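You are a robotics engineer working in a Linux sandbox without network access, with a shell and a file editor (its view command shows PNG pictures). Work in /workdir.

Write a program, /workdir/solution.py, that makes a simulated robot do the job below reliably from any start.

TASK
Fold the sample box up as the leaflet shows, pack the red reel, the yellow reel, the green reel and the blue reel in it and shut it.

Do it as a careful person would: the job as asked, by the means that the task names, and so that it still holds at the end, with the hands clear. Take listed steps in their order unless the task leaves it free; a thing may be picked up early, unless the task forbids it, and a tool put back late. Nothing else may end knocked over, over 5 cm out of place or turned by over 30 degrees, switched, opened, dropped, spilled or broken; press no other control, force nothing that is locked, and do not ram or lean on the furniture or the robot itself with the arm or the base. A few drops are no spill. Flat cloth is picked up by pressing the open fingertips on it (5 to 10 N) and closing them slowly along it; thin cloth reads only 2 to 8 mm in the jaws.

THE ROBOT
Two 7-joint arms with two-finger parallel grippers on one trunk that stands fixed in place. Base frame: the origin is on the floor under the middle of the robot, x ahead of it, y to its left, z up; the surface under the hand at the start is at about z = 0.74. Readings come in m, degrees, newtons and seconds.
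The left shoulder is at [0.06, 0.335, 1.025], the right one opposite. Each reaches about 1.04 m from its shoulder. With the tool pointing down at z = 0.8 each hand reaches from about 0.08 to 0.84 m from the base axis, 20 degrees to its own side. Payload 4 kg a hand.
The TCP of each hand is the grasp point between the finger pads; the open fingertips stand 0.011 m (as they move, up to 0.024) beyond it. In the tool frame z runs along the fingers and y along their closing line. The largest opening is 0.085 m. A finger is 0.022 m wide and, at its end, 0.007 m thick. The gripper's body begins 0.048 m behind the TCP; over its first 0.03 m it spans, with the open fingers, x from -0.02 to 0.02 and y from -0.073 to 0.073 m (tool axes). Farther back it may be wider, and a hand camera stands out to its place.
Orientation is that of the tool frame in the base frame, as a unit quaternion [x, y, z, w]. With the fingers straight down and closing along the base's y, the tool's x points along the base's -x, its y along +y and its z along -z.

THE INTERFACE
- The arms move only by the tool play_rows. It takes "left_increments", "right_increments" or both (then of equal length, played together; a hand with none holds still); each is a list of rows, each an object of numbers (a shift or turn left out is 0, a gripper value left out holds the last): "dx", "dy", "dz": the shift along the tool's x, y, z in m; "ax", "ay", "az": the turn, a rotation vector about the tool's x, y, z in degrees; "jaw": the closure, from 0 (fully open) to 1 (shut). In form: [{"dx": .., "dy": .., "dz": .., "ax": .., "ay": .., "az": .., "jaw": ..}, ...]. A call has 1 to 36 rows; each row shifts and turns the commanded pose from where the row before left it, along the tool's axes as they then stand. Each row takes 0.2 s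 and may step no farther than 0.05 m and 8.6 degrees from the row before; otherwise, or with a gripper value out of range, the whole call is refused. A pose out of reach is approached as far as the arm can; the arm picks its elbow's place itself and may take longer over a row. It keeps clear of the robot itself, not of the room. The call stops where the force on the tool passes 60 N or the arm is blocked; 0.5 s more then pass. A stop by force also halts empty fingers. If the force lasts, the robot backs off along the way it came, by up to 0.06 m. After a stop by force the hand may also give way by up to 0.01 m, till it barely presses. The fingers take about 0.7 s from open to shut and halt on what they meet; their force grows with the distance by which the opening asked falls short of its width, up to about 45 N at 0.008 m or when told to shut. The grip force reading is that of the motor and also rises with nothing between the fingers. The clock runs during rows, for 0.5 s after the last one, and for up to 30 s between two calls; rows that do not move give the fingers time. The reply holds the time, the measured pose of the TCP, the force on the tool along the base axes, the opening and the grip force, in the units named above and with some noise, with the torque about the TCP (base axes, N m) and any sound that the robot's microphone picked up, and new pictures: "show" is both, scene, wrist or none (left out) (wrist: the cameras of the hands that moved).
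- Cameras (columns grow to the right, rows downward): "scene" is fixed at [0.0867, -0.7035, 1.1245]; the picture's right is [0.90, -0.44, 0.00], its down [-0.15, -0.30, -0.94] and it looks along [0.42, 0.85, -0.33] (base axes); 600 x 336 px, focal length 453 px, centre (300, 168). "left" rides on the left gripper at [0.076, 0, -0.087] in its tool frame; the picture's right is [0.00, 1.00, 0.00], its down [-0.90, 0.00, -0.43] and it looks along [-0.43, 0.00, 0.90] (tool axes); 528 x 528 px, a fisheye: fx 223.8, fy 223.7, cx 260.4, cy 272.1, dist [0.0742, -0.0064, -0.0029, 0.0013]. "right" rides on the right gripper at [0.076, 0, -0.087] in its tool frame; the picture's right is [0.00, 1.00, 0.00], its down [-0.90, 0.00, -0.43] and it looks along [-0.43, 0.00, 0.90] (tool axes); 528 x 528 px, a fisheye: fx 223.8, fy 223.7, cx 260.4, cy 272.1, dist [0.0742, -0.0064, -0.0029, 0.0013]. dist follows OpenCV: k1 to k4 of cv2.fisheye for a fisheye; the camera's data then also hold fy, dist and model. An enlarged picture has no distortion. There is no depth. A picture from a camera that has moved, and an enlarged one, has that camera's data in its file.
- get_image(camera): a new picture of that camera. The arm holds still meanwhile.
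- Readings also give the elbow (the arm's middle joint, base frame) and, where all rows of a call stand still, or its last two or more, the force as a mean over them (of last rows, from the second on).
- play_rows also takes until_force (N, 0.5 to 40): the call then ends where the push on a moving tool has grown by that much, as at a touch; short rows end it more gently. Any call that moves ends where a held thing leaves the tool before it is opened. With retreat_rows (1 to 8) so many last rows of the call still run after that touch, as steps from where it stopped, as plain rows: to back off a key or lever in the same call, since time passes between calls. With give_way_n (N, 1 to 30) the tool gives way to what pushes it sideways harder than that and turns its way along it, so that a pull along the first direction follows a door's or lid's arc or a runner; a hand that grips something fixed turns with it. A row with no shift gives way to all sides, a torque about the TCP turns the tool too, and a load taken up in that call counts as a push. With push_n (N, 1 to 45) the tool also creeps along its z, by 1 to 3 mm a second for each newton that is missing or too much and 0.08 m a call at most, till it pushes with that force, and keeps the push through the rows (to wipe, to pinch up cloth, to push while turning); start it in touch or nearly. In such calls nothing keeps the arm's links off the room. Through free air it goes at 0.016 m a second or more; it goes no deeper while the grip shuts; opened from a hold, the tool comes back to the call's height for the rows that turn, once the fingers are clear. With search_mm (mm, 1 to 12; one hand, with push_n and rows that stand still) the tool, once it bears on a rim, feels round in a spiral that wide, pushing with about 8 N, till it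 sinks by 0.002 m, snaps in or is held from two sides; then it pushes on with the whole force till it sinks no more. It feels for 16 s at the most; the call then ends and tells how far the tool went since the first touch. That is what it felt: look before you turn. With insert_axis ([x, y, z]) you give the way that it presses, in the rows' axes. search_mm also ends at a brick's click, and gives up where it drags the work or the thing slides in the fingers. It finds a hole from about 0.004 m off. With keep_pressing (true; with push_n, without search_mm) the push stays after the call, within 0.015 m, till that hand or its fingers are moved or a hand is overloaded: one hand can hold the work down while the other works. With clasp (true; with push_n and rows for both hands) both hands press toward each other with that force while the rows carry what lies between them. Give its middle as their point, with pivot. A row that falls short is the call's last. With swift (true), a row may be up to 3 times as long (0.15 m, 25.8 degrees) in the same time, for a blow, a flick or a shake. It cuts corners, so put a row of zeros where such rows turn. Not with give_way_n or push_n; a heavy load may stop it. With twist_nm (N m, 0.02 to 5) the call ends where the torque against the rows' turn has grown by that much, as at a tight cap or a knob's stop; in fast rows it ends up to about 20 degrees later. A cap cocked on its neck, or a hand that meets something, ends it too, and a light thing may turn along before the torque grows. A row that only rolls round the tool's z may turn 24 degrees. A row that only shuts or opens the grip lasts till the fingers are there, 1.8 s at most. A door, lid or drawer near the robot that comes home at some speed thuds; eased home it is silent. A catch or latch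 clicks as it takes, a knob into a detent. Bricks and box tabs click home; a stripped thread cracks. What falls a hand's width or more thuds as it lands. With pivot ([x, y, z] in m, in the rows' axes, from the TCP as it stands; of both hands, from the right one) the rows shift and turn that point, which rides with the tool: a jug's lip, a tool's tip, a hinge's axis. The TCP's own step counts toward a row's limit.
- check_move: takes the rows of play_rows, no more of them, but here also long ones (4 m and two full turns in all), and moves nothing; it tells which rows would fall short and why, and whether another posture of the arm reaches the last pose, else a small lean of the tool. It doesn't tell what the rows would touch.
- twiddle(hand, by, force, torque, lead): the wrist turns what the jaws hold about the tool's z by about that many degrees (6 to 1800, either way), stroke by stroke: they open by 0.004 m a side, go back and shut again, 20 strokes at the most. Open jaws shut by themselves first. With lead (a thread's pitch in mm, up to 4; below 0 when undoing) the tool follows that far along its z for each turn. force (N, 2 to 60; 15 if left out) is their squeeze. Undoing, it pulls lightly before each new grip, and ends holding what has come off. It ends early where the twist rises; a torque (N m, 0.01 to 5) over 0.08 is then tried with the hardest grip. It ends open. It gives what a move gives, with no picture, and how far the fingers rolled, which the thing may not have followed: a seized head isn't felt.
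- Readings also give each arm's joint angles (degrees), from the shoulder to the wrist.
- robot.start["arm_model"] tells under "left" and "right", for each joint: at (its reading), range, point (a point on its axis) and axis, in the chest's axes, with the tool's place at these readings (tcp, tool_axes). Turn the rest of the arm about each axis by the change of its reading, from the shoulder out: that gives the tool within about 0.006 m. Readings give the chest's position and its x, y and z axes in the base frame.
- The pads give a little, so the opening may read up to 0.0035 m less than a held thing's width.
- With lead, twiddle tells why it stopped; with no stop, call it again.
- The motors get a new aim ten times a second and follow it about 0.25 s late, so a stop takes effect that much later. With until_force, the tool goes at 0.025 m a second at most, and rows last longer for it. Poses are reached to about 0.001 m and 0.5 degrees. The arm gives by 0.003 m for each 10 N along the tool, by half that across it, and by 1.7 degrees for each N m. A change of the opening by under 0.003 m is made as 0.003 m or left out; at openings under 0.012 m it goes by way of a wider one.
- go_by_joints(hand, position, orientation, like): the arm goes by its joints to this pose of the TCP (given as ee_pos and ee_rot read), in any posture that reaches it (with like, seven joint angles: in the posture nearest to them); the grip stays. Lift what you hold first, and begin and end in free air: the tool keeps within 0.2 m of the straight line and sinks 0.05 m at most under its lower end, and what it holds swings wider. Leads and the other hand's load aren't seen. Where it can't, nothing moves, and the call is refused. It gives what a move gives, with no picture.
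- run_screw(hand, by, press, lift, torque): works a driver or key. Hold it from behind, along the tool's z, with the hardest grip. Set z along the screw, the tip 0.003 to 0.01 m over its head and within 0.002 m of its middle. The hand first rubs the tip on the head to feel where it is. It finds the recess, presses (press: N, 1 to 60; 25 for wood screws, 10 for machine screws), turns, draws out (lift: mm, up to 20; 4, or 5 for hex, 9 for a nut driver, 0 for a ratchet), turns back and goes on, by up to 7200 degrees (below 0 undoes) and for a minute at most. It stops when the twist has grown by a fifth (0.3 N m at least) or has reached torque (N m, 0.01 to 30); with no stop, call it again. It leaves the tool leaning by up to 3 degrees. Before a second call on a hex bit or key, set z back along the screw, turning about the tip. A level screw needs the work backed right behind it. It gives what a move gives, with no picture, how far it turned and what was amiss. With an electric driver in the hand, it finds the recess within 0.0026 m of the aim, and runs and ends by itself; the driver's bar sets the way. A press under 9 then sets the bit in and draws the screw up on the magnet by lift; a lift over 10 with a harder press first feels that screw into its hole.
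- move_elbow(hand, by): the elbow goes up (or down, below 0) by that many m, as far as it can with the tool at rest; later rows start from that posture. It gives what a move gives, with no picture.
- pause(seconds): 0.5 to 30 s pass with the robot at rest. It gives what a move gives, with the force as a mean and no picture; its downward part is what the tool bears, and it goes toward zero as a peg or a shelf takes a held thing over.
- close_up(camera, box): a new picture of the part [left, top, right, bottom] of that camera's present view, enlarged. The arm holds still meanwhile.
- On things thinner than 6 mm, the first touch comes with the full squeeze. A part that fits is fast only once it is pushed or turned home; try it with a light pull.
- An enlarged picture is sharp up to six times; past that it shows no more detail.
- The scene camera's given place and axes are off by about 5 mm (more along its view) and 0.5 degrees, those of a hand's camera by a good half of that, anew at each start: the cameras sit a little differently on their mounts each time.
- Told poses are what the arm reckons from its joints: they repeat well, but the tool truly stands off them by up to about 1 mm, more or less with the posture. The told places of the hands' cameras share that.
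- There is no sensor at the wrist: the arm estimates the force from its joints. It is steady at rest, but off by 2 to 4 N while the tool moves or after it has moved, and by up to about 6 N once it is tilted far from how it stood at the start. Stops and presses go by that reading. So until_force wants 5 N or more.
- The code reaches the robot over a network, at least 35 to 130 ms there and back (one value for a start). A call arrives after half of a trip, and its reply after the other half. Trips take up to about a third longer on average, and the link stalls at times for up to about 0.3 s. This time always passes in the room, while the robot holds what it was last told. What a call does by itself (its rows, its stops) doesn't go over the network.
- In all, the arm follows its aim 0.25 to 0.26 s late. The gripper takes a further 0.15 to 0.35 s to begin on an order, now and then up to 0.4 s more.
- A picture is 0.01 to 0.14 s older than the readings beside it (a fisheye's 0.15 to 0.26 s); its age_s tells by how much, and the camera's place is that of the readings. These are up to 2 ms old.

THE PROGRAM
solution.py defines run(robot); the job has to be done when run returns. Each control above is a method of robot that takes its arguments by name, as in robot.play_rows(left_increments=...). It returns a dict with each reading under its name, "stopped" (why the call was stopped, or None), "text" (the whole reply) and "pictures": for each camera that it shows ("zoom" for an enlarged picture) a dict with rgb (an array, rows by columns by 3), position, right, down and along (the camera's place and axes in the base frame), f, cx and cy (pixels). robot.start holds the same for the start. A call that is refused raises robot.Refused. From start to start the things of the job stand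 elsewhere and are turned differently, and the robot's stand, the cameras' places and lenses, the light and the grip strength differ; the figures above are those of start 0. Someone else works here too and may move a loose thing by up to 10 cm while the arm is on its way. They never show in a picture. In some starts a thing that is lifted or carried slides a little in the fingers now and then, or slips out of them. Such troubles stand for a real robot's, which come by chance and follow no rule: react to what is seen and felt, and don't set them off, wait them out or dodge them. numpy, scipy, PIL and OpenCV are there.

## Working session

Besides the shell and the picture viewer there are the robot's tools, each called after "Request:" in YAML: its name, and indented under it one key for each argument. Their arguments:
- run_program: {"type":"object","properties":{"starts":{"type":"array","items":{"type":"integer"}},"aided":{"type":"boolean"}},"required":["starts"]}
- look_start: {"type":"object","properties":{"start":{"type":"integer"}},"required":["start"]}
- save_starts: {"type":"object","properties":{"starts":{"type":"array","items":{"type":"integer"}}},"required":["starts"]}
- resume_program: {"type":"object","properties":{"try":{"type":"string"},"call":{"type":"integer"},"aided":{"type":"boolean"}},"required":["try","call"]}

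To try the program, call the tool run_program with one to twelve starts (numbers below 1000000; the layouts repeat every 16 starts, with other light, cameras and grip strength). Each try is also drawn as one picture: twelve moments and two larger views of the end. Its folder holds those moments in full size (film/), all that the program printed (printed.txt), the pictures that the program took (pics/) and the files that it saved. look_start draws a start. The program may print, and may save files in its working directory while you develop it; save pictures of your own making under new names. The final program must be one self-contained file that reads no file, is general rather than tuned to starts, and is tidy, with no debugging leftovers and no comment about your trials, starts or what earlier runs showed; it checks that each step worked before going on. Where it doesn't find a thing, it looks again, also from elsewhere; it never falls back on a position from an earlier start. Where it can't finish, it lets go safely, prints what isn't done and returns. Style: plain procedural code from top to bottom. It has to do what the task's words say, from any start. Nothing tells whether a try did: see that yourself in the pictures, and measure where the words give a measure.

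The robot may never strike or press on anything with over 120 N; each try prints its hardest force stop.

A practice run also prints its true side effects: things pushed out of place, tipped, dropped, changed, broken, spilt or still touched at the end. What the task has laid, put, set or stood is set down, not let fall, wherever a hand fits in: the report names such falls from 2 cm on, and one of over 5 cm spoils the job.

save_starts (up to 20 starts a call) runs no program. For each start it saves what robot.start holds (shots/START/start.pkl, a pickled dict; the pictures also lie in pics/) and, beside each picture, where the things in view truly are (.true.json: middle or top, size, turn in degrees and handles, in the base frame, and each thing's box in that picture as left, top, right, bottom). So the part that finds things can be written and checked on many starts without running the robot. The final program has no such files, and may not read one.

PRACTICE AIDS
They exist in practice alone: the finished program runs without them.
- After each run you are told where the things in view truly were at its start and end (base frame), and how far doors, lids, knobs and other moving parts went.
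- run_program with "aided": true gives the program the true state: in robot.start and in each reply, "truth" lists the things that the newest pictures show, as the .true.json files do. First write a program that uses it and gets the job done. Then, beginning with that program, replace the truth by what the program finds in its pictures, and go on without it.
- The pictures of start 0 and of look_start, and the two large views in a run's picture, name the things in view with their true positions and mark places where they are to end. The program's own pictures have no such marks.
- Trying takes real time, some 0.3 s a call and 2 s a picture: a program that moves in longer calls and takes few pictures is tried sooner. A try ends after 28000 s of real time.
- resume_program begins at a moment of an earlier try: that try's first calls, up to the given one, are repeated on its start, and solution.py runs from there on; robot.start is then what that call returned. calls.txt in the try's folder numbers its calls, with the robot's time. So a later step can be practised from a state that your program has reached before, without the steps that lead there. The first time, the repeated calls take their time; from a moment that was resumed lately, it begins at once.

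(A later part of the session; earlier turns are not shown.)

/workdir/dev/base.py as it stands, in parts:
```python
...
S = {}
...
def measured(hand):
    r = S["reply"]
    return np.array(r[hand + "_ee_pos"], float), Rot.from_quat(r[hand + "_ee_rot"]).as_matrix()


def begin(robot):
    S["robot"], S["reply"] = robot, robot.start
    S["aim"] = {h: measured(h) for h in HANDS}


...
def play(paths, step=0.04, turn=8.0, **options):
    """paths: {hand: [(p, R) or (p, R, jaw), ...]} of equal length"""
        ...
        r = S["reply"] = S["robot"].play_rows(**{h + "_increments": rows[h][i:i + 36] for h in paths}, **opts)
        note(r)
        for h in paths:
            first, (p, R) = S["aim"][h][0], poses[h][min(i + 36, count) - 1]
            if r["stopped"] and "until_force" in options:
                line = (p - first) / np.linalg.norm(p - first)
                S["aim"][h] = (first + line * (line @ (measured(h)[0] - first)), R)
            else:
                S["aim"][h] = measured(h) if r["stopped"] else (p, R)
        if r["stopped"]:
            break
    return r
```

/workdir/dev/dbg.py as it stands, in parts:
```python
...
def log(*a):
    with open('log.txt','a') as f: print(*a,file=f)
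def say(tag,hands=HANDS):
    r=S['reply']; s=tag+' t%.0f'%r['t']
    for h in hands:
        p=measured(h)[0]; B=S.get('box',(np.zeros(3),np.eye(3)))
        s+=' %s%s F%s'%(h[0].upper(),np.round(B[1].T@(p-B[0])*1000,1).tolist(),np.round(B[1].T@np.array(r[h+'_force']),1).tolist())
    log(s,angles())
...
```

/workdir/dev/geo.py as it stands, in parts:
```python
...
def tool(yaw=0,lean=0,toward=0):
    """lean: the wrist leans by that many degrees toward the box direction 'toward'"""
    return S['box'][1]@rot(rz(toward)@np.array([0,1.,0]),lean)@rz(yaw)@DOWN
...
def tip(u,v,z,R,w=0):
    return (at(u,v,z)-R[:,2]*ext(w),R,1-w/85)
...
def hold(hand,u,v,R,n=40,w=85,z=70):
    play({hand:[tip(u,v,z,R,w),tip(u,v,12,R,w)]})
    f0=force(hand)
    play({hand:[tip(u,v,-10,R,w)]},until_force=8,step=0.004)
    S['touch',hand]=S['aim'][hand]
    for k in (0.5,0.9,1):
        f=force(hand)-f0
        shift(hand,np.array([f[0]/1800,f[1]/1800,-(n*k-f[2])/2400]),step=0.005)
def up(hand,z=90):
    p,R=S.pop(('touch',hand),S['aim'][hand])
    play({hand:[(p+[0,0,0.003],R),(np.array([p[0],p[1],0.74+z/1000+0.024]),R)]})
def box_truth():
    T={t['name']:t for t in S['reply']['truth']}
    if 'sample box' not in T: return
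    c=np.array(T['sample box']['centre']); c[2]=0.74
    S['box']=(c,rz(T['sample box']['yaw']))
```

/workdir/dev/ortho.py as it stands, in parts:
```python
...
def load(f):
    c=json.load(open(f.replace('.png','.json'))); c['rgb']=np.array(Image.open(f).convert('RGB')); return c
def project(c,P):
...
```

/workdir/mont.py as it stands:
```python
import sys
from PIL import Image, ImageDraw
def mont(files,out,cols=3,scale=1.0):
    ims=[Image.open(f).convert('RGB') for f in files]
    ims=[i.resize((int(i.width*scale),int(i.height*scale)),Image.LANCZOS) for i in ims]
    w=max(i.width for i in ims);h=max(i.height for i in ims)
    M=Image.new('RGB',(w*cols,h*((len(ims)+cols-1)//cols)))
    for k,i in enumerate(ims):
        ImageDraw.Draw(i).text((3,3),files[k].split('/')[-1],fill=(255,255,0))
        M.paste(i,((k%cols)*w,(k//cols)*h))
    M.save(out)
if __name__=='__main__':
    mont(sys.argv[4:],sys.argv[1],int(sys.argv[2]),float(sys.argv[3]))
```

```bash
cd /workdir && ./lg
```

```text
down t5 L[93.2, 235.4, 15.1] F[-8.7, 4.3, 32.7] box [0.371, 0.014, 0.742] y-8.0 t0
   H(-27.4, 1.9) P(49.4, 0.8) w76.8 g15
close t6 L[90.1, 235.2, 18.3] F[-4.9, 0.9, 30.7] box [0.372, 0.014, 0.742] y-8.0 t0
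   H(-25.6, 2.1) P(41.0, 0.4) w66.6 g12
a10 t8 L[89.3, 235.4, 22.5] F[-1.3, 3.7, 30.4] RW=9 box [0.372, 0.014, 0.742] y-8.0 t0
   H(-22.8, 2.7) P(39.5, 6.5) w62.4 g20
a25 t9 L[85.2, 234.8, 18.4] F[2.4, -1.7, 10.9] RW=6 box [0.367, 0.014, 0.742] y-8.0 t0
   H(-21.9, -6.4) P(36.7, 7.3) w60.2 g5
   #t11 STOP1
a40 t11 L[75.4, 234.8, 19.5] F[2.0, 0.2, 3.3] RW=3 box [0.366, 0.013, 0.742] y-7.0 t0
   H(-25.4, -8.6) P(26.1, 10.9) w55.0 g0
a50 t12 L[69.8, 234.7, 18.4] F[0.3, -0.4, 5.5] RW=3 box [0.365, 0.013, 0.742] y-7.0 t0
   H(-27.3, -11.1) P(20.2, 11.4) w52.5 g0
open t14 L[99.9, 234.5, 9.7] F[1.4, -0.2, 17.2] RW=3 box [0.369, 0.014, 0.742] y-8.0 t0
   H(-21.6, -4.4) P(58.3, -1.6) w80.0 g8
close2 t16 L[96.5, 234.3, 17.4] F[3.6, 1.6, 24.2] RW=3 box [0.369, 0.014, 0.742] y-8.0 t0
   H(-16.2, -1.6) P(46.5, 0.6) w62.7 g7
P(28, 10) t17 L[85.7, 234.8, 16.5] F[5.7, 0.5, 10.5] RW=4 box [0.364, 0.014, 0.742] y-7.0 t0
   H(-20.6, -7.1) P(34.3, 1.7) w55.7 g5
P(18, 18) t18 L[72.4, 234.9, 17.4] F[2.1, 0.3, 8.3] RW=8 box [0.353, 0.014, 0.742] y-7.0 t0
   H(-25.0, -10.4) P(19.9, 5.6) w47.7 g4
   #t20 STOP2
P(8, 22) t20 L[63.6, 234.7, 19.2] F[2.0, 0.9, 4.2] RW=3 box [0.343, 0.014, 0.742] y-7.0 t0
   H(-24.0, -9.9) P(9.6, 9.3) w38.7 g0
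   #t21 ['left hand out of reach, approached as far as the arm can: row 2 (row 2: joint 4 at its end (1 is at the shoulder); short by 0.004 m and 4.0 degrees)']
P(0, 24) t21 L[60.6, 233.9, 20.0] F[1.0, -1.1, 5.4] RW=2 box [0.343, 0.014, 0.742] y-7.0 t0
   H(-22.9, -8.8) P(5.8, 10.4) w34.6 g0
rel t23 L[103.8, 235.0, 82.3] F[-2.2, 0.5, 2.6] RW=3 box [0.344, 0.016, 0.742] y-7.0 t0
   H(-15.0, 70.0) P(55.7, 63.4) w71.0 g0
down t26 L[-88.5, 235.3, 21.3] F[-2.2, 0.3, 3.3] RW=3 box [0.344, 0.016, 0.742] y-7.0 t0
   H(-29.1, 3.5) P(44.5, 9.7) w73.9 g1
close t27 L[-84.5, 234.7, 23.6] F[-2.1, 1.0, 2.6] RW=3 box [0.344, 0.016, 0.741] y-7.0 t0
   H(-27.8, 3.6) P(35.4, 8.2) w63.4 g0
a10 t28 L[-80.5, 235.0, 27.5] F[-2.2, -0.6, 0.4] RW=3 box [0.344, 0.016, 0.742] y-7.0 t0
   H(-28.2, 4.4) P(31.2, 14.2) w60.2 g0
a25 t30 L[-74.7, 235.2, 31.6] F[-1.7, 1.5, 4.4] RW=3 box [0.344, 0.016, 0.742] y-7.0 t0
   H(-28.8, 4.7) P(25.8, 22.1) w57.3 g0
a40 t31 L[-69.3, 235.2, 35.1] F[-2.9, 0.5, 4.4] RW=3 box [0.344, 0.016, 0.741] y-7.0 t0
   H(-28.0, 5.5) P(19.9, 28.6) w53.1 g0
a50 t32 L[-63.9, 234.3, 36.0] F[-0.2, 0.7, 4.6] RW=3 box [0.344, 0.016, 0.741] y-7.0 t0
   H(-29.0, 5.5) P(13.9, 30.9) w49.9 g0
open t34 L[-89.6, 235.0, 21.3] F[-1.1, 1.2, 3.2] RW=3 box [0.342, 0.016, 0.741] y-7.0 t0
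   H(-28.6, 3.5) P(46.5, 10.9) w75.5 g0
close2 t35 L[-82.3, 234.8, 24.4] F[-0.2, 0.1, 3.6] RW=3 box [0.342, 0.016, 0.742] y-7.0 t0
   H(-28.3, 3.4) P(32.0, 8.7) w60.5 g0
P(28, 10) t36 L[-74.5, 234.6, 30.2] F[-0.5, 1.6, 2.1] RW=3 box [0.342, 0.016, 0.742] y-7.0 t0
   H(-29.0, 4.6) P(23.3, 17.2) w53.8 g0
P(18, 18) t37 L[-65.8, 235.2, 34.6] F[-2.3, 1.1, 2.9] RW=3 box [0.342, 0.016, 0.741] y-7.0 t0
   H(-27.7, 5.7) P(13.2, 24.6) w45.1 g0
P(8, 22) t39 L[-54.7, 234.2, 34.9] F[-2.5, 0.3, 4.6] RW=3 box [0.342, 0.016, 0.741] y-7.0 t0
   H(-30.1, 5.5) P(1.3, 27.5) w38.4 g0
P(0, 24) t40 L[-46.8, 234.6, 33.8] F[-1.4, 1.6, 5.6] RW=3 box [0.342, 0.016, 0.741] y-7.0 t0
   H(-30.3, 5.9) P(-7.3, 28.6) w32.3 g0
rel t42 L[-79.6, 235.1, 100.6] F[0.6, 1.3, 2.1] RW=3 box [0.342, 0.016, 0.742] y-7.0 t0
   H(-36.3, 81.6) P(34.4, 88.4) w71.0 g0
   #t51 ['right hand out of reach, approached as far as the arm can: row 22 (row 22: joint 4 at its end (1 is at the shoulder); short by 0.034 m and 0.0 degrees)']
cross t51 L[-133.7, 235.0, 134.3] F[-1.8, -0.2, 0.5] R[114.8, 233.6, 112.5] F[-0.6, -0.3, 0.8] RW=3 box [0.342, 0.016, 0.742] y-7.0 t0
```

```bash
cd /workdir && cat lg; grep -n '#' runs/018_start7/log.txt | head -3; python - <<'E'
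import json,glob,pickle,numpy as np
for s in range(16):
    T={}
    for f in glob.glob(f'shots/{s}/pics/*.true.json'):
        for t in json.load(open(f))['things']: T[t['name']]=t
    b=T['sample box']; c=np.array(b['centre'][:2]); y=np.radians(b['yaw']); R=np.array([[np.cos(y),-np.sin(y)],[np.sin(y),np.cos(y)]])
    o=''
    for n,t in T.items():
        if n.startswith('sample box') or 'centre' not in t: continue
        q=R.T@(np.array(t['centre'][:2])-c)*1000
        o+=' %s(%d,%d)'%(n.replace(' reel','').replace('alcohol ','').replace('box ',''),q[0],q[1])
    print(s,c,b['yaw'],o)
E
cat dev/ortho.py
```

```text
#!/bin/bash
cat $(ls -d /workdir/runs/* | tail -1)/log.txt | sed -E 's/ [A-Z]+=-?0\b//g; s/\[.stopped in row ([0-9]+)[^]]*\]/STOP\1/'
9:   #t11 ['stopped in row 1 (left hand): the held thing left the tool; the commanded pose is now the measured one']
22:   #t20 ['stopped in row 2 (left hand): the held thing left the tool; the commanded pose is now the measured one']
25:   #t21 ['left hand out of reach, approached as far as the arm can: row 2 (row 2: joint 4 at its end (1 is at the shoulder); short by 0.004 m and 4.0 degrees)']
0 [ 0.367 -0.054] 9.0  red(176,212) yellow(227,65) green(211,-28) blue(194,-152) leaflet(407,11)
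1 [0.427 0.02 ] -11.0  red(201,271) yellow(202,169) green(209,43) blue(237,-41)
2 [0.358 0.   ] -4.0  red(210,223) yellow(273,134) green(251,-36) blue(213,-180)
3 [0.434 0.025] 11.0  red(267,138) yellow(244,-22) green(252,-154) blue(240,-303) bottle(-79,-361)
4 [ 0.389 -0.105] 13.0  red(227,202) yellow(328,171) green(249,79) blue(220,-78) bottle(-78,-279)
5 [ 0.366 -0.037] 16.0  red(249,139) yellow(208,45) green(199,-34) blue(182,-164) bottle(-124,-284)
6 [ 0.378 -0.068] -11.0  red(193,181) yellow(176,307) green(201,73) blue(216,-64) teal caddy(181,-318) bottle(0,-282) needle case(14,-350)
7 [0.371 0.014] -8.0  red(221,196) yellow(236,115) green(233,13) blue(206,-153) bottle(4,-361)
8 [ 0.376 -0.035] 5.0  red(282,212) yellow(185,-221) green(233,-3) blue(206,-82) bottle(-32,-358)
9 [ 0.435 -0.053] 30.0  red(315,100) yellow(268,-64) green(244,-148) blue(183,-242) bottle(-154,-247) needle case(-189,-308)
10 [ 0.441 -0.039] 14.0  red(238,234) yellow(257,138) green(244,-22) blue(204,-104) bottle(-125,-232) needle case(-142,-300)
11 [ 0.427 -0.003] -13.0  red(184,278) yellow(275,158) green(186,-102) blue(361,-116) bottle(74,-333)
12 [0.612 0.008] -9.0  red(181,172) yellow(237,39) green(226,-153) blue(204,-51) bottle(10,-305) grease pot(-48,-348) needle case(21,-374) nozzle tube(-36,-419)
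13 [ 0.357 -0.071] -11.0  red(213,330) yellow(228,174) green(91,371) blue(264,84)
14 [0.411 0.006] -8.0  red(268,334) yellow(212,148) green(208,49) blue(196,-52)
15 [ 0.377 -0.04 ] -10.0  red(266,152) yellow(328,-194) green(344,-4) blue(207,-72) bottle(59,-349) teal caddy(239,-389) needle case(71,-418)
import json,numpy as np,cv2
from PIL import Image
def load(f):
    c=json.load(open(f.replace('.png','.json'))); c['rgb']=np.array(Image.open(f).convert('RGB')); return c
def project(c,P):
    d=np.asarray(P)-np.array(c['position'])
    x,y,z=d@np.array(c['right']),d@np.array(c['down']),d@np.array(c['along'])
    if c.get('model')=='fisheye':
        r=np.hypot(x,y)+1e-12; th=np.arctan2(r,z); k=c['dist']
        td=th*(1+k[0]*th**2+k[1]*th**4+k[2]*th**6+k[3]*th**8)
        return np.stack([c['cx']+c['f']*td*x/r,c['cy']+c['fy']*td*y/r],-1)
    return np.stack([c['cx']+c['f']*x/z,c['cy']+c['f']*y/z],-1)
```

```bash
cd /workdir && cat > t4.py <<'E'
import sys; sys.path.insert(0,'dev')
from ortho import *
tiles=[]
for s in range(16):
    xs=np.arange(0.85,0.05,-0.003); ys=np.arange(0.5,-0.45,-0.003)
    X,Y=np.meshgrid(xs,ys,indexing='ij'); P=np.stack([X,Y,np.full_like(X,0.74)],-1)
    ims=[]
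    for h in ('left','right'):
        c=load(f'shots/{s}/pics/000_{h}.png'); uv=project(c,P).astype(np.float32)
        ims.append(cv2.remap(c['rgb'],uv[...,0],uv[...,1],cv2.INTER_LINEAR))
    im=np.where((Y>-0.12)[...,None],ims[0],ims[1]).copy()
    im=np.clip(im*1.4,0,255).astype(np.uint8)
    for x in (0.2,0.4,0.6):
        r=int((0.85-x)/0.003); cv2.line(im,(0,r),(12,r),(255,0,0),1)
    cv2.putText(im,str(s),(5,18),0,0.6,(255,255,0),2)
    tiles.append(im)
Image.fromarray(np.vstack([np.hstack(tiles[i:i+4]) for i in range(0,16,4)])).save('pics/ortho_all.png')
E
python t4.py
```

```text
(no output)
```

View /workdir/pics/ortho_all.png

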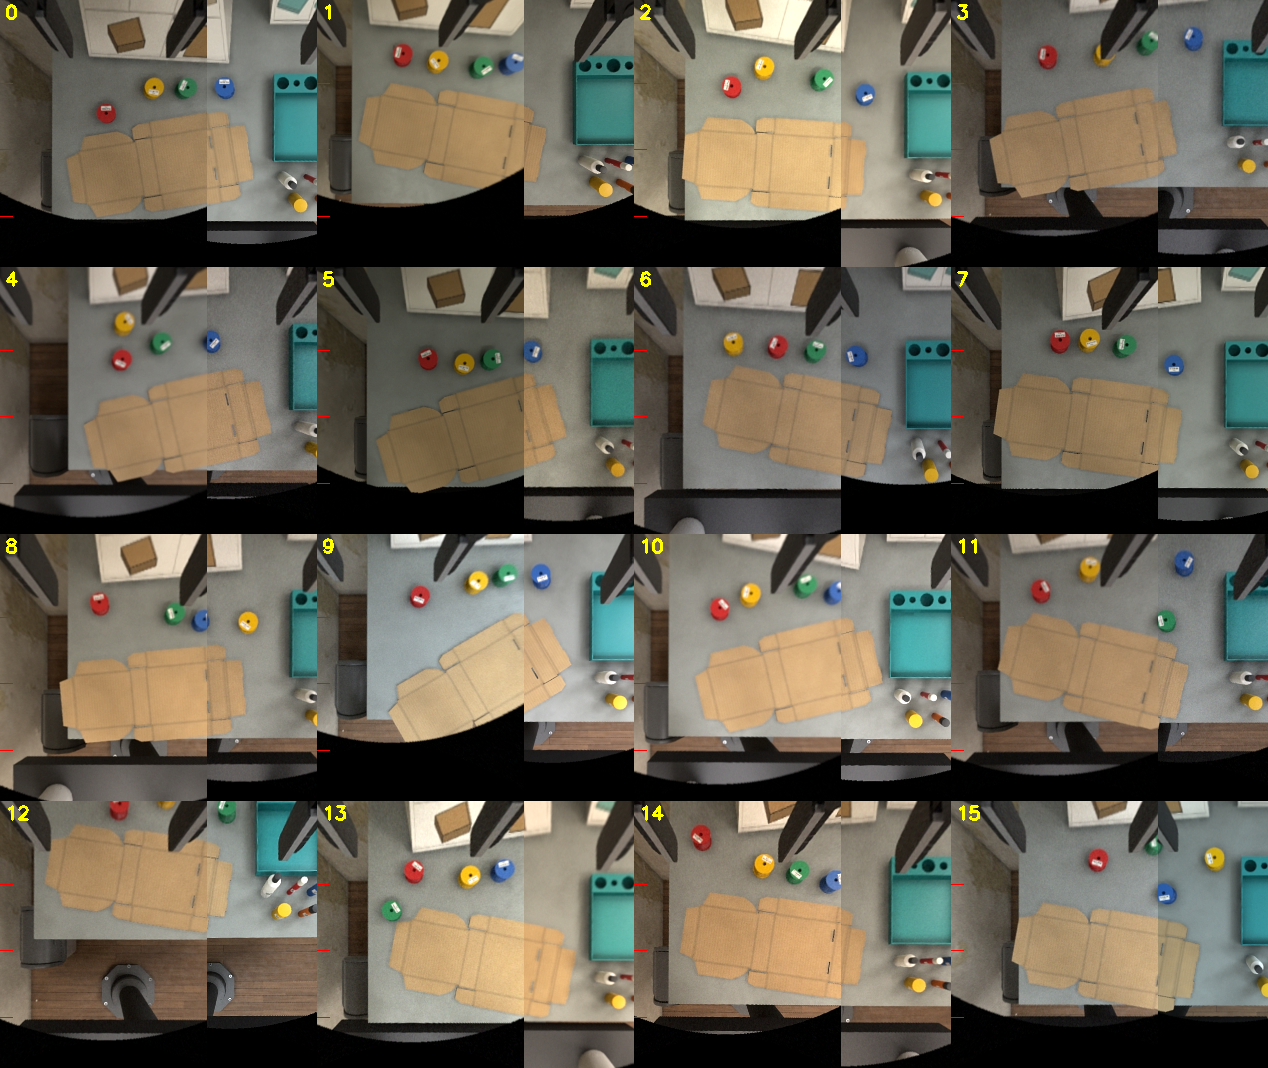

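```bash
cd /workdir
python - <<'E'
import pickle,numpy as np
s=pickle.load(open('shots/7/start.pkl','rb'))
print([k for k in s])
m=s['arm_model']
for h in m:
    print(h, type(m[h]))
    v=m[h]
    if isinstance(v,dict):
        for k in v:
            if k=='joints':
                for j in v[k]: print('  ',j)
            else: print('  ',k,v[k])
    else: print(v)
for i in range(16):
    s=pickle.load(open(f'shots/{i}/start.pkl','rb'))
    print(i,s['chest position'],np.round(s['left_ee_pos'],2),np.round(s['right_ee_pos'],2),s['left_joint angles'][6],s['right_joint angles'][6], s['left_ee_rot'])
E
```

```text
['stopped', 'text', 't', 'left_ee_pos', 'left_ee_rot', 'left_force', 'left_moment', 'left_gripper_width', 'left_finger_force', 'left_joint angles', 'left_elbow', 'right_ee_pos', 'right_ee_rot', 'right_force', 'right_moment', 'right_gripper_width', 'right_finger_force', 'right_joint angles', 'right_elbow', 'chest position', 'chest axes', 'pictures', 'arm_model']
left <class 'dict'>
   at [-11.61, 30.39, -43.52, 87.27, 21.66, 71.02, 144.89]
   range [[-175.0, 175.0], [-126.0, 126.0], [-175.0, 175.0], [2.0, 145.0], [-175.0, 175.0], [-117.0, 117.0], [-175.0, 175.0]]
   point [[0.06, 0.33, -0.1284], [0.0589, 0.3353, 0.0], [0.1619, 0.3629, 0.1815], [0.2634, 0.3791, 0.3652], [0.4219, 0.2606, 0.2995], [0.5038, 0.2029, 0.2651], [0.5038, 0.2029, 0.0976]]
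   axis [[0.0, 0.0, -1.0], [-0.2013, 0.9795, 0.0], [0.4956, 0.1018, 0.8626], [0.4358, 0.8299, -0.3484], [0.774, -0.5431, -0.3254], [0.5746, 0.8185, 0.0006], [0.0002, 0.0006, -1.0]]
   slides [False, False, False, False, False, False, False]
   tcp [0.5038, 0.2029, -0.0444]
   tool_axes [[-1.0, -0.0008, -0.0002], [-0.0008, 1.0, 0.0006], [0.0002, 0.0006, -1.0]]
right <class 'dict'>
   at [-23.71, 31.28, -64.07, 78.65, 27.89, 86.81, 141.68]
   range [[-175.0, 175.0], [-126.0, 126.0], [-175.0, 175.0], [2.0, 145.0], [-175.0, 175.0], [-117.0, 117.0], [-175.0, 175.0]]
   point [[0.06, -0.33, -0.1284], [0.0578, -0.3349, 0.0], [0.1553, -0.3847, 0.1798], [0.2519, -0.4241, 0.3626], [0.4119, -0.2906, 0.3542], [0.4948, -0.2249, 0.3485], [0.4949, -0.2246, 0.181]]
   axis [[0.0, 0.0, 1.0], [0.4021, 0.9156, 0.0], [-0.4754, 0.2088, -0.8546], [-0.5279, 0.7095, 0.4669], [-0.7836, -0.6189, 0.0544], [-0.6198, 0.7848, -0.0002], [-0.0011, -0.0006, 1.0]]
   slides [False, False, False, False, False, False, False]
   tcp [0.495, -0.2245, 0.039]
   tool_axes [[-1.0, 0.0003, -0.0011], [0.0003, 1.0, 0.0006], [0.0011, 0.0006, -1.0]]
0 [-0.0002, 0.0001, 1.0248] [0.52 0.15 0.98] [ 0.49 -0.24  1.02] 144.1 142.1 [0.0, 1.0, 0.0, 0.0]
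1 [-0.0, -0.0, 1.0249] [0.56 0.28 0.97] [ 0.53 -0.13  0.98] 152.3 140.2 [0.0, 1.0, 0.0, 0.0]
2 [0.0, 0.0001, 1.025] [0.52 0.17 0.99] [ 0.44 -0.14  1.06] 140.8 141.6 [-0.001, 1.0, 0.0, 0.001]
3 [0.0001, 0.0002, 1.0248] [0.5  0.21 1.  ] [ 0.49 -0.23  1.06] 150.1 140.6 [0.0, 1.0, -0.001, 0.0]
4 [0.0, -0.0001, 1.0249] [0.48 0.24 1.03] [ 0.51 -0.18  1.01] 148.9 141.3 [0.0, 1.0, -0.002, 0.0]
5 [-0.0, -0.0001, 1.0248] [0.52 0.16 0.99] [ 0.49 -0.24  1.06] 142.9 141.5 [0.0, 1.0, 0.0, 0.0]
6 [-0.0001, -0.0001, 1.0252] [0.43 0.17 1.07] [ 0.54 -0.32  0.98] 146.8 149.4 [0.0, 1.0, 0.0, 0.001]
7 [-0.0001, -0.0, 1.0251] [0.5  0.2  0.98] [ 0.49 -0.22  1.06] 144.9 141.7 [-0.001, 1.0, 0.0, 0.0]
8 [0.0, 0.0, 1.0248] [0.44 0.14 1.08] [ 0.5  -0.22  1.04] 146.4 141.0 [0.0, 1.0, 0.0, 0.0]
9 [0.0, 0.0, 1.0245] [0.56 0.28 0.98] [ 0.5  -0.2   0.98] 141.6 141.9 [-0.001, 1.0, 0.0, 0.0]
10 [0.0, -0.0002, 1.0249] [0.48 0.25 1.03] [ 0.5  -0.22  1.04] 146.8 140.1 [0.0, 1.0, 0.0, 0.0]
11 [-0.0001, 0.0, 1.0247] [0.5  0.21 1.02] [ 0.51 -0.2   0.98] 150.7 140.8 [0.0, 1.0, 0.0, 0.001]
12 [0.0, -0.0001, 1.0248] [0.51 0.18 1.03] [ 0.51 -0.19  0.99] 145.4 141.3 [-0.001, 1.0, 0.0, 0.001]
13 [0.0, -0.0001, 1.0249] [0.5  0.22 1.02] [ 0.43 -0.16  1.07] 152.6 143.0 [0.0, 1.0, -0.001, 0.0]
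14 [0.0002, -0.0001, 1.0248] [0.49 0.22 0.99] [ 0.44 -0.12  1.04] 142.6 139.2 [0.001, 1.0, -0.001, -0.001]
15 [-0.0, 0.0001, 1.0249] [0.53 0.12 1.  ] [ 0.54 -0.33  0.99] 140.9 149.6 [0.0, 1.0, 0.0, 0.0]
```

```bash
cd /workdir && python - <<'E'
s=open('dev/base.py').read()
s=s.replace('''            else:
                S["aim"][h] = measured(h) if r["stopped"] else (p, R)
''','''            elif r["stopped"] or h + " hand out of reach" in r["text"]:
                S["aim"][h] = measured(h)
            else:
                S["aim"][h] = (p, R)
''')
open('dev/base.py','w').write(s)
E
cat > dev/fold.py <<'E'

def unit(deg):
    return np.array([np.cos(np.radians(deg)),np.sin(np.radians(deg))])
def other(hand):
    return 'left' if hand=='right' else 'right'
def flap_tip(hinge,out,s,z,R):
    """closed tip whose leading face stands s beyond the hinge point, in direction out"""
    p=np.array(hinge)+unit(out)*(s+11)
    return tip(p[0],p[1],z,R)
def crack(hand,hinge,out,L,R,I=16,arc=(12,24,36,48),counter=0.4):
    T=lambda s,z: flap_tip(hinge,out,s,z,R)
    play({hand:[T(L+5,70),T(L+5,8),T(L+5,3),T(L+5,-0.7)]})
    hp,hR=S['aim'][other(hand)]
    d=S['box'][1]@np.r_[unit(out),0]/1000*I*counter
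    path=[T(L-I*k/3,-0.7-k*0.3) for k in (0,1,2,3,3)]
    held=[(hp+d*k/3,hR) for k in (0,1,2,3,3)]
    for a in arc:
        c,s=unit(a)
        path.append(T((L-I)*c,(L-I*0.6)*s)); held.append((hp+d*c,hR))
    play({hand:path,other(hand):held}); say('crack I%d'%I)
    play({hand:[T(L+5,L*s*0.7)],other(hand):[(hp,hR)]}); say(' rel',[])
def fold(hand,hinge,out,L,R,peak,r=33):
    T=lambda s,z: flap_tip(hinge,out,s,z,R)
    path=[T(L+3,0.5),T(L-1,0.3),T(L-5,0.3)]
    for a in list(range(15,91,10)):
        c,s=unit(a)
        path.append(T(L*c+1.5*s-np.interp(a,[15,50,80],[8,6,3]),min(1.5+L*s-1.5*c-np.interp(a,[15,50,80],[7,8,14]),r+1.5)))
    for a in np.linspace(min(95,peak),peak,6):
        c,s=unit(a)
        path.append(T(r*c+(1.5-3.5)*s,1.5+r*s))
    play({hand:path+path[-1:]}); say('fold%d'%peak,[hand])
    play({hand:[T(-5,min(L,50)),T(20,75)]}); say(' rel',[])
def ear(hand,su,sv,R,peak,z=18,r=36):
    def pt(e,z=z):
        c,s=unit(e)
        along=np.array([-s,c]); normal=np.array([c,s])
        p=np.array([np.interp(e,[0,90],[100,89]),88.4])+along*r+normal*(1.5+np.abs(normal)@[11,9.5])
        return tip(su*p[0],sv*p[1],z,R)
    play({hand:[pt(-35,80),pt(-35)]+[pt(a) for a in np.linspace(-15,peak,14)]+[pt(peak)]}); say('ear%d'%peak,[hand])
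    play({hand:[pt(peak-30),pt(75),pt(75,80)]}); say(' rel',[])
E
cat > dev/e4.py <<'E'

def run(robot):
    begin(robot); box_truth()
    RL=tool(0); RR=tool(-180)
    play({'left':[tip(-50,150,200,tool(0),85)]*2,'right':[tip(150,-150,200,tool(-90)),tip(150,-50,150,RR)]})
    hold('left',-45,0,tool(0,10,180),45); say('hold',['left'])
    crack('right',(86.5,0),0,48.5,RR,16)
    fold('right',(86.5,0),0,48.5,RR,140)
    up('left')
    play({'left':[tip(-150,0,90,RL)],'right':[tip(100,0,90,RR)]}); box_truth()
    hold('right',45,0,tool(-180,10,0),45); say('hold',['right'])
    crack('left',(-86.5,0),180,48.5,RL,16)
    fold('left',(-86.5,0),180,48.5,RL,150)
    ear('left',-1,1,RL,150)
    ear('left',-1,-1,RL,135)
    up('right')
    play({'left':[tip(-100,0,90,RL)],'right':[tip(150,0,90,RR)]}); box_truth()
    hold('left',-45,0,tool(0,10,180),45); say('hold',['left'])
    ear('right',1,1,RR,160)
    ear('right',1,-1,RR,150)
    up('left')
    play({'left':[tip(-45,100,120,tool(90),85)],'right':[tip(0,-220,120,tool(-270))]},show='both'); say('end')
    log(S['reply']['left_joint angles'],S['reply']['right_joint angles'])
E
./mk base dbg geo fold e4
```

```text
(no output)
```

Request:
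run_program:
  starts: [7]
  aided: true

```text
start 7: the program ran to its end; ended at 83 s after 40 calls; force stops 0; side effects: none; picture: runs/019_start7/film.png
truly, at the start (base frame, m): sample box middle [0.371, 0.014, 0.741], turned -8.0 degrees; red reel middle [0.618, 0.178, 0.751], turned 93.0 degrees; sample box inside top [0.372, 0.016, 0.743], turned -8.0 degrees; yellow reel middle [0.621, 0.096, 0.751], turned -72.0 degrees; green reel middle [0.604, -0.005, 0.751], turned 173.0 degrees; blue reel middle [0.554, -0.167, 0.751], turned -87.0 degrees; sample box right lid wing middle [0.502, 0.227, 0.741], turned to 0.0 degrees (shut 90.0, open 0.0); sample box right back ear middle [0.497, 0.113, 0.741], turned to 0.0 degrees (shut 90.0, open 0.0); sample box lid middle [0.402, 0.238, 0.741], turned to 0.0 degrees (shut 90.0, open 0.0); sample box back wall middle [0.387, 0.129, 0.741], turned to -0.0 degrees (shut 90.0, open 0.0); sample box lid flap middle [0.417, 0.343, 0.741], turned to 0.0 degrees (shut 90.0, open 0.0); sample box right side middle [0.481, -0.001, 0.741], turned to 0.0 degrees (shut 90.0, open 0.0); sample box left lid wing middle [0.303, 0.255, 0.741], turned to 0.0 degrees (shut 90.0, open 0.0); sample box left back ear middle [0.278, 0.143, 0.741], turned to 0.0 degrees (shut 90.0, open 0.0); sample box right front ear middle [0.465, -0.118, 0.741], turned to -0.0 degrees (shut 90.0, open 0.0); alcohol bottle middle [0.325, -0.345, 0.783], turned -90.0 degrees
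truly, at the end (base frame, m): sample box middle [0.373, 0.015, 0.741], turned -8.0 degrees; red reel middle [0.618, 0.178, 0.751], turned 93.0 degrees; sample box inside top [0.373, 0.016, 0.743], turned -8.0 degrees; yellow reel middle [0.621, 0.096, 0.751], turned -72.0 degrees; green reel middle [0.604, -0.005, 0.751], turned 173.0 degrees; blue reel middle [0.554, -0.167, 0.751], turned -87.0 degrees; sample box left back ear middle [0.316, 0.119, 0.774], turned to 74.6 degrees (shut 90.0, open 0.0); sample box back wall middle [0.389, 0.129, 0.742], turned to 0.2 degrees (shut 90.0, open 0.0); sample box inner wall middle [0.348, -0.154, 0.742], turned to -0.0 degrees (shut 90.0, open 0.0); sample box right back ear middle [0.457, 0.098, 0.774], turned to 76.8 degrees (shut 90.0, open 0.0); sample box left side middle [0.278, 0.029, 0.764], turned to 67.3 degrees (shut 90.0, open 0.0); sample box wall top middle [0.352, -0.127, 0.742], turned to -0.0 degrees (shut 90.0, open 0.0); sample box front wall middle [0.356, -0.1, 0.742], turned to 0.0 degrees (shut 90.0, open 0.0); alcohol bottle middle [0.325, -0.345, 0.783], turned -90.0 degrees; sample box right front ear middle [0.428, -0.09, 0.775], turned to 74.5 degrees (shut 90.0, open 0.0); sample box left front ear middle [0.289, -0.072, 0.774], turned to 70.5 degrees (shut 90.0, open 0.0)
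truly, parts that move: sample box right lid wing turns from 90 (shut) to 0 (open) degrees: 0 at the start, 0 to 0 on the way, 0 at the end; sample box right back ear turns from 90 (shut) to 0 (open) degrees: 0 at the start, -2.2 to 150.2 on the way, 76.8 at the end; sample box lid turns from 90 (shut) to 0 (open) degrees: 0 at the start, -0.2 to 0 on the way, -0.2 at the end; sample box back wall turns from 90 (shut) to 0 (open) degrees: -0 at the start, -0 to 0.3 on the way, 0.2 at the end; sample box lid flap turns from 90 (shut) to 0 (open) degrees: 0 at the start, 0 to 0 on the way, 0 at the end; sample box right side turns from 90 (shut) to 0 (open) degrees: 0 at the start, 0 to 135.8 on the way, 66.8 at the end; sample box left lid wing turns from 90 (shut) to 0 (open) degrees: 0 at the start, 0 to 0 on the way, 0 at the end; sample box left back ear turns from 90 (shut) to 0 (open) degrees: 0 at the start, -11.8 to 146.9 on the way, 74.6 at the end
```

```bash
cd /workdir && ./lg
```

```text
   #t9 STOP4
hold t12 L[-47.0, 0.6, 14.4] F[-1.7, 3.6, 49.5] box [0.371, 0.014, 0.741] y-8.0 t0
crack I16 t16 L[-46.9, 0.6, 14.3] F[-7.6, 3.0, 48.0] R[130.2, -1.4, 59.4] F[15.2, -2.1, 8.0] RS=47 box [0.371, 0.014, 0.741] y-8.0 t0
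 rel t17 RS=20 box [0.371, 0.014, 0.741] y-8.0 t0
fold140 t21 R[74.4, -1.0, 49.4] F[5.4, -3.2, 5.2] RS=136 RFE=-2 RBE=-2 box [0.371, 0.014, 0.741] y-8.0 t0
 rel t22 RS=69 RFE=-1 RBE=-1 box [0.371, 0.014, 0.741] y-8.0 t0
   #t28 STOP5
hold t31 R[45.9, -0.1, 14.3] F[-4.3, -2.8, 41.9] RS=69 RFE=-1 RBE=-1 box [0.371, 0.015, 0.741] y-8.0 t0
crack I16 t35 L[-132.8, 2.4, 54.1] F[-22.5, 4.3, 12.2] R[47.5, -0.3, 14.0] F[4.3, -0.9, 38.4] RS=69 LS=39 RFE=-1 RBE=-1 box [0.373, 0.015, 0.741] y-8.0 t0
 rel t36 RS=69 LS=14 RFE=-1 RBE=-1 box [0.373, 0.015, 0.741] y-8.0 t0
fold150 t40 L[-70.4, 0.1, 47.0] F[-5.5, 2.5, 13.4] RS=69 LS=141 RFE=-1 LFE=-12 RBE=-1 LBE=-12 box [0.373, 0.015, 0.741] y-8.0 t0
 rel t41 RS=69 LS=71 RFE=-1 RBE=-1 box [0.373, 0.015, 0.741] y-8.0 t0
ear150 t46 L[-57.7, 65.4, 42.6] F[1.1, 1.9, 0.5] RS=69 LS=68 RFE=-1 RBE=-1 LBE=147 box [0.373, 0.015, 0.741] y-8.0 t0
 rel t47 RS=69 LS=67 RFE=-1 RBE=-1 LBE=75 box [0.373, 0.015, 0.741] y-8.0 t0
ear135 t52 L[-53.0, -74.3, 41.9] F[1.3, -0.1, 2.3] RS=69 LS=73 RFE=-1 LFE=129 RBE=-1 LBE=75 box [0.373, 0.015, 0.741] y-8.0 t0
 rel t56 RS=69 LS=67 RFE=-1 LFE=71 RBE=-1 LBE=75 box [0.373, 0.015, 0.741] y-8.0 t0
   #t62 STOP5
hold t65 L[-46.9, 0.5, 14.4] F[-2.4, 3.6, 47.4] RS=69 LS=67 RFE=-1 LFE=71 RBE=-1 LBE=75 box [0.373, 0.015, 0.741] y-8.0 t0
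ear160 t70 R[60.6, 58.5, 41.3] F[-0.9, 0.2, -0.5] RS=65 LS=67 LFE=70 RBE=150 LBE=75 box [0.373, 0.015, 0.741] y-8.0 t0
 rel t71 RS=65 LS=67 LFE=70 RBE=77 LBE=75 box [0.373, 0.015, 0.741] y-8.0 t0
ear150 t77 R[57.2, -66.2, 40.9] F[-0.9, -1.3, 1.1] RS=67 LS=67 RFE=142 LFE=70 RBE=77 LBE=75 box [0.373, 0.015, 0.741] y-8.0 t0
 rel t78 RS=67 LS=67 RFE=74 LFE=70 RBE=77 LBE=75 box [0.373, 0.015, 0.741] y-8.0 t0
end t83 L[-45.8, 101.3, 130.6] F[-1.1, -0.2, 1.0] R[1.5, -221.2, 143.3] F[-0.2, 0.2, 1.4] LS=67 RFE=74 LFE=70 RBE=77 LBE=75 box [0.373, 0.015, 0.741] y-8.0 t0
[67.9, 23.6, 41.5, 120.3, -22.4, 43.8, 85.7] [37.7, 14.6, 16.8, 125.5, -6.4, 40.8, -114.3]
```

```bash
cd /workdir && ls runs/019_start7/pics runs/019_start7/film; python mont.py pics/m.png 3 1 runs/019_start7/pics/*{left,right,scene}.png
```

```text
runs/019_start7/film:
00_0s.png
01_6s.png
02_16s.png
03_22s.png
04_28s.png
05_41s.png
06_47s.png
07_58s.png
08_63s.png
09_69s.png
10_83s.png
11_83s.png

runs/019_start7/pics:
000_left.json
000_left.png
000_right.json
000_right.png
000_scene.json
000_scene.png
053_left.json
053_left.png
053_right.json
053_right.png
053_scene.json
053_scene.png
```

View /workdir/pics/m.png

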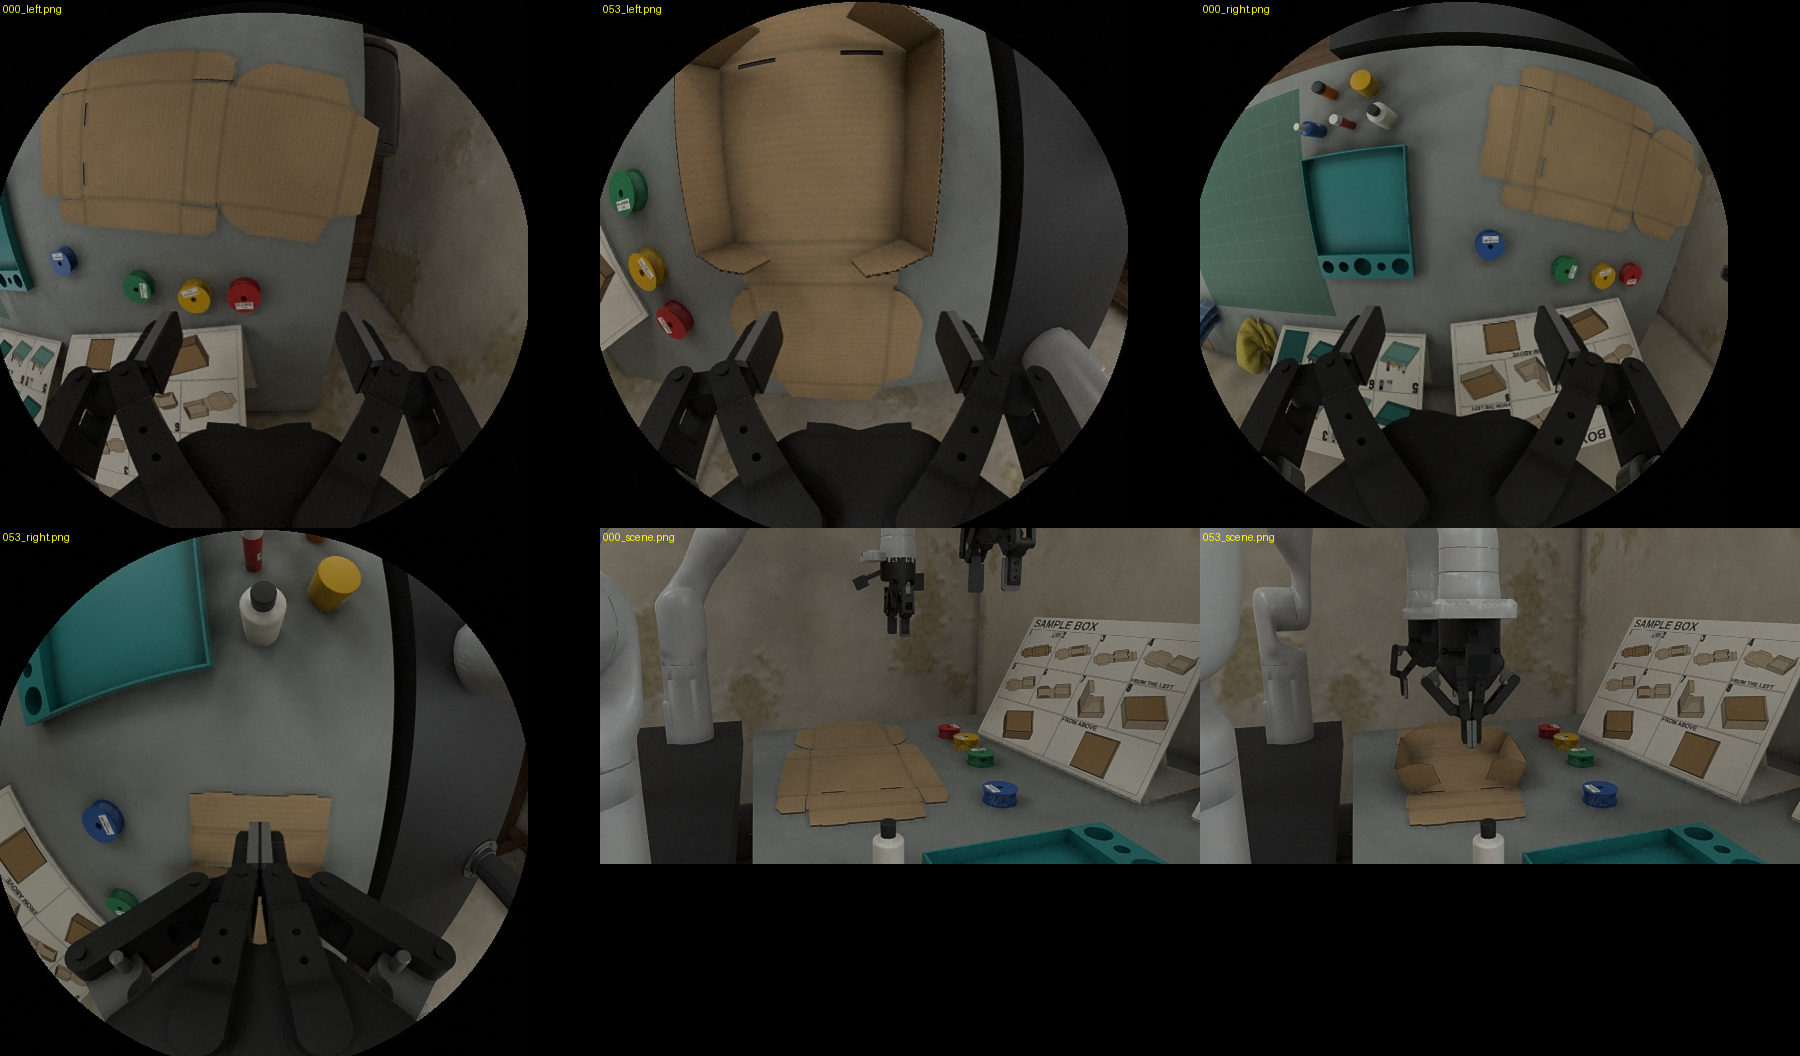

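```bash
cd /workdir
cat >> dev/geo.py <<'E'
def yaw_of(hand):
    R=S['box'][1].T@S['aim'][hand][1]
    y=np.degrees(np.arctan2(-R[1,0]-R[0,1],-R[0,0]+R[1,1]))
    j=S['reply'][hand+'_joint angles'][6]
    guess=145-j-20 if hand=='left' else j-142+20
    return y+360*np.round((guess-y)/360)
def travel(z=110,**goals):
    """goals: hand=(u,v,yaw[,width[,z]])"""
    paths={}
    for h,g in goals.items():
        u,v,yaw=g[:3]; w=g[3] if len(g)>3 else 0; zz=g[4] if len(g)>4 else z
        y0=yaw_of(h); p0=S['aim'][h][0]; p1,R1,jaw=tip(u,v,zz,tool(yaw),w)
        paths[h]=[(p0+(p1-p0)*t,tool(y0+(yaw-y0)*t),jaw) for t in (1/3,2/3,1)]
    return play(paths,step=0.045,turn=8.5)
E
cat > dev/e5.py <<'E'

def run(robot):
    begin(robot); box_truth()
    travel(left=(0,45,270,85,120),right=(0,-215,-90))
    hold('left',0,45,tool(270,12,90),45); say('hold',['left'])
    crack('right',(0,-91.5),270,101.5,tool(-90),8,(6,12,20,30,40,50))
    travel(right=(0,-220,-180,0,60))
    R=tool(-180)
    def go(tag,*pts,**k):
        play({'right':[tip(0,v,z,R,w) for v,z,w in pts]},**k); say(tag,['right'])
    go('low',(-215,20,0))
    path=[]
    for a in range(20,91,10):
        c,s=unit(a)
        path.append((-91.5-101.5*c-9.5+np.interp(a,[20,50,90],[4,4,-1.5]),np.minimum(101.5*s-12,85),0))
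    go('a50',*path[:4])
    go('a90',*path[4:])
    for a in (75,60,45,30,15,0):
        c,s=unit(a)
        go('roll%d'%a,(-88+38*c-np.interp(a,[0,20,40,90],[0,4,9,11]),52+38*s,0),show='scene' if a in(45,0) else 'none')
    for w in (14,28,42,54):
        go('open%d'%w,(-50-w/2,52,w))
    go('d1',(-74,44,48),show='scene')
    go('d2',(-75,36,44))
    go('d3',(-77,28,36),show='scene')
    go('d4',(-80,20,28))
    go('d5',(-84,12,20),show='scene')
    go('d6',(-88,8,12))
    go('d7',(-88,8,6),show='scene')
    go('rel',(-88,8,24),(-88,8,24),(-88,80,24),show='both')
    up('left')
E
./mk base dbg geo fold e5
```

```text
(no output)
```

Request:
resume_program:
  try: "019_start7"
  call: 40
  aided: true

```text
start 7: the program ran to its end; ended at 130 s after 32 calls; force stops 0; side effects: none; picture: runs/020_start7/film.png
truly, at the start (base frame, m): sample box middle [0.371, 0.014, 0.741], turned -8.0 degrees; red reel middle [0.618, 0.178, 0.751], turned 93.0 degrees; sample box inside top [0.372, 0.016, 0.743], turned -8.0 degrees; yellow reel middle [0.621, 0.096, 0.751], turned -72.0 degrees; green reel middle [0.604, -0.005, 0.751], turned 173.0 degrees; blue reel middle [0.554, -0.167, 0.751], turned -87.0 degrees; sample box right lid wing middle [0.502, 0.227, 0.741], turned to 0.0 degrees (shut 90.0, open 0.0); sample box right back ear middle [0.497, 0.113, 0.741], turned to 0.0 degrees (shut 90.0, open 0.0); sample box lid middle [0.402, 0.238, 0.741], turned to 0.0 degrees (shut 90.0, open 0.0); sample box back wall middle [0.387, 0.129, 0.741], turned to -0.0 degrees (shut 90.0, open 0.0); sample box lid flap middle [0.417, 0.343, 0.741], turned to 0.0 degrees (shut 90.0, open 0.0); sample box right side middle [0.481, -0.001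, 0.741], turned to 0.0 degrees (shut 90.0, open 0.0); sample box left lid wing middle [0.303, 0.255, 0.741], turned to 0.0 degrees (shut 90.0, open 0.0); sample box left back ear middle [0.278, 0.143, 0.741], turned to 0.0 degrees (shut 90.0, open 0.0); sample box right front ear middle [0.465, -0.118, 0.741], turned to -0.0 degrees (shut 90.0, open 0.0); alcohol bottle middle [0.325, -0.345, 0.783], turned -90.0 degrees
truly, at the end (base frame, m): sample box middle [0.372, 0.015, 0.741], turned -8.0 degrees; red reel middle [0.618, 0.178, 0.751], turned 93.0 degrees; sample box inside top [0.373, 0.017, 0.743], turned -8.0 degrees; yellow reel middle [0.621, 0.096, 0.751], turned -72.0 degrees; green reel middle [0.604, -0.005, 0.751], turned 173.0 degrees; blue reel middle [0.554, -0.167, 0.751], turned -87.0 degrees; sample box right front ear middle [0.428, -0.09, 0.775], turned to 74.4 degrees (shut 90.0, open 0.0); sample box left front ear middle [0.288, -0.072, 0.774], turned to 70.4 degrees (shut 90.0, open 0.0); sample box front wall middle [0.355, -0.1, 0.742], turned to 0.0 degrees (shut 90.0, open 0.0); sample box wall top middle [0.351, -0.127, 0.742], turned to 2.3 degrees (shut 90.0, open 0.0); sample box right back ear middle [0.457, 0.098, 0.774], turned to 76.8 degrees (shut 90.0, open 0.0); sample box left back ear middle [0.315, 0.12, 0.774], turned to 74.5 degrees (shut 90.0, open 0.0); sample box inner wall middle [0.348, -0.153, 0.742], turned to -1.5 degrees (shut 90.0, open 0.0); sample box back wall middle [0.389, 0.129, 0.742], turned to 0.2 degrees (shut 90.0, open 0.0); sample box right side middle [0.467, 0.001, 0.764], turned to 66.7 degrees (shut 90.0, open 0.0); sample box left side middle [0.278, 0.029, 0.764], turned to 67.3 degrees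 (shut 90.0, open 0.0)
truly, parts that move: sample box right lid wing turns from 90 (shut) to 0 (open) degrees: 0 at the start, 0 to 0 on the way, 0 at the end; sample box right back ear turns from 90 (shut) to 0 (open) degrees: 0 at the start, -2.2 to 150.2 on the way, 76.8 at the end; sample box lid turns from 90 (shut) to 0 (open) degrees: 0 at the start, -0.2 to 0 on the way, -0.2 at the end; sample box back wall turns from 90 (shut) to 0 (open) degrees: -0 at the start, -0 to 0.4 on the way, 0.2 at the end; sample box lid flap turns from 90 (shut) to 0 (open) degrees: 0 at the start, 0 to 0 on the way, 0 at the end; sample box right side turns from 90 (shut) to 0 (open) degrees: 0 at the start, 0 to 135.8 on the way, 66.7 at the end; sample box left lid wing turns from 90 (shut) to 0 (open) degrees: 0 at the start, 0 to 0 on the way, 0 at the end; sample box left back ear turns from 90 (shut) to 0 (open) degrees: 0 at the start, -11.8 to 146.9 on the way, 74.5 at the end
```

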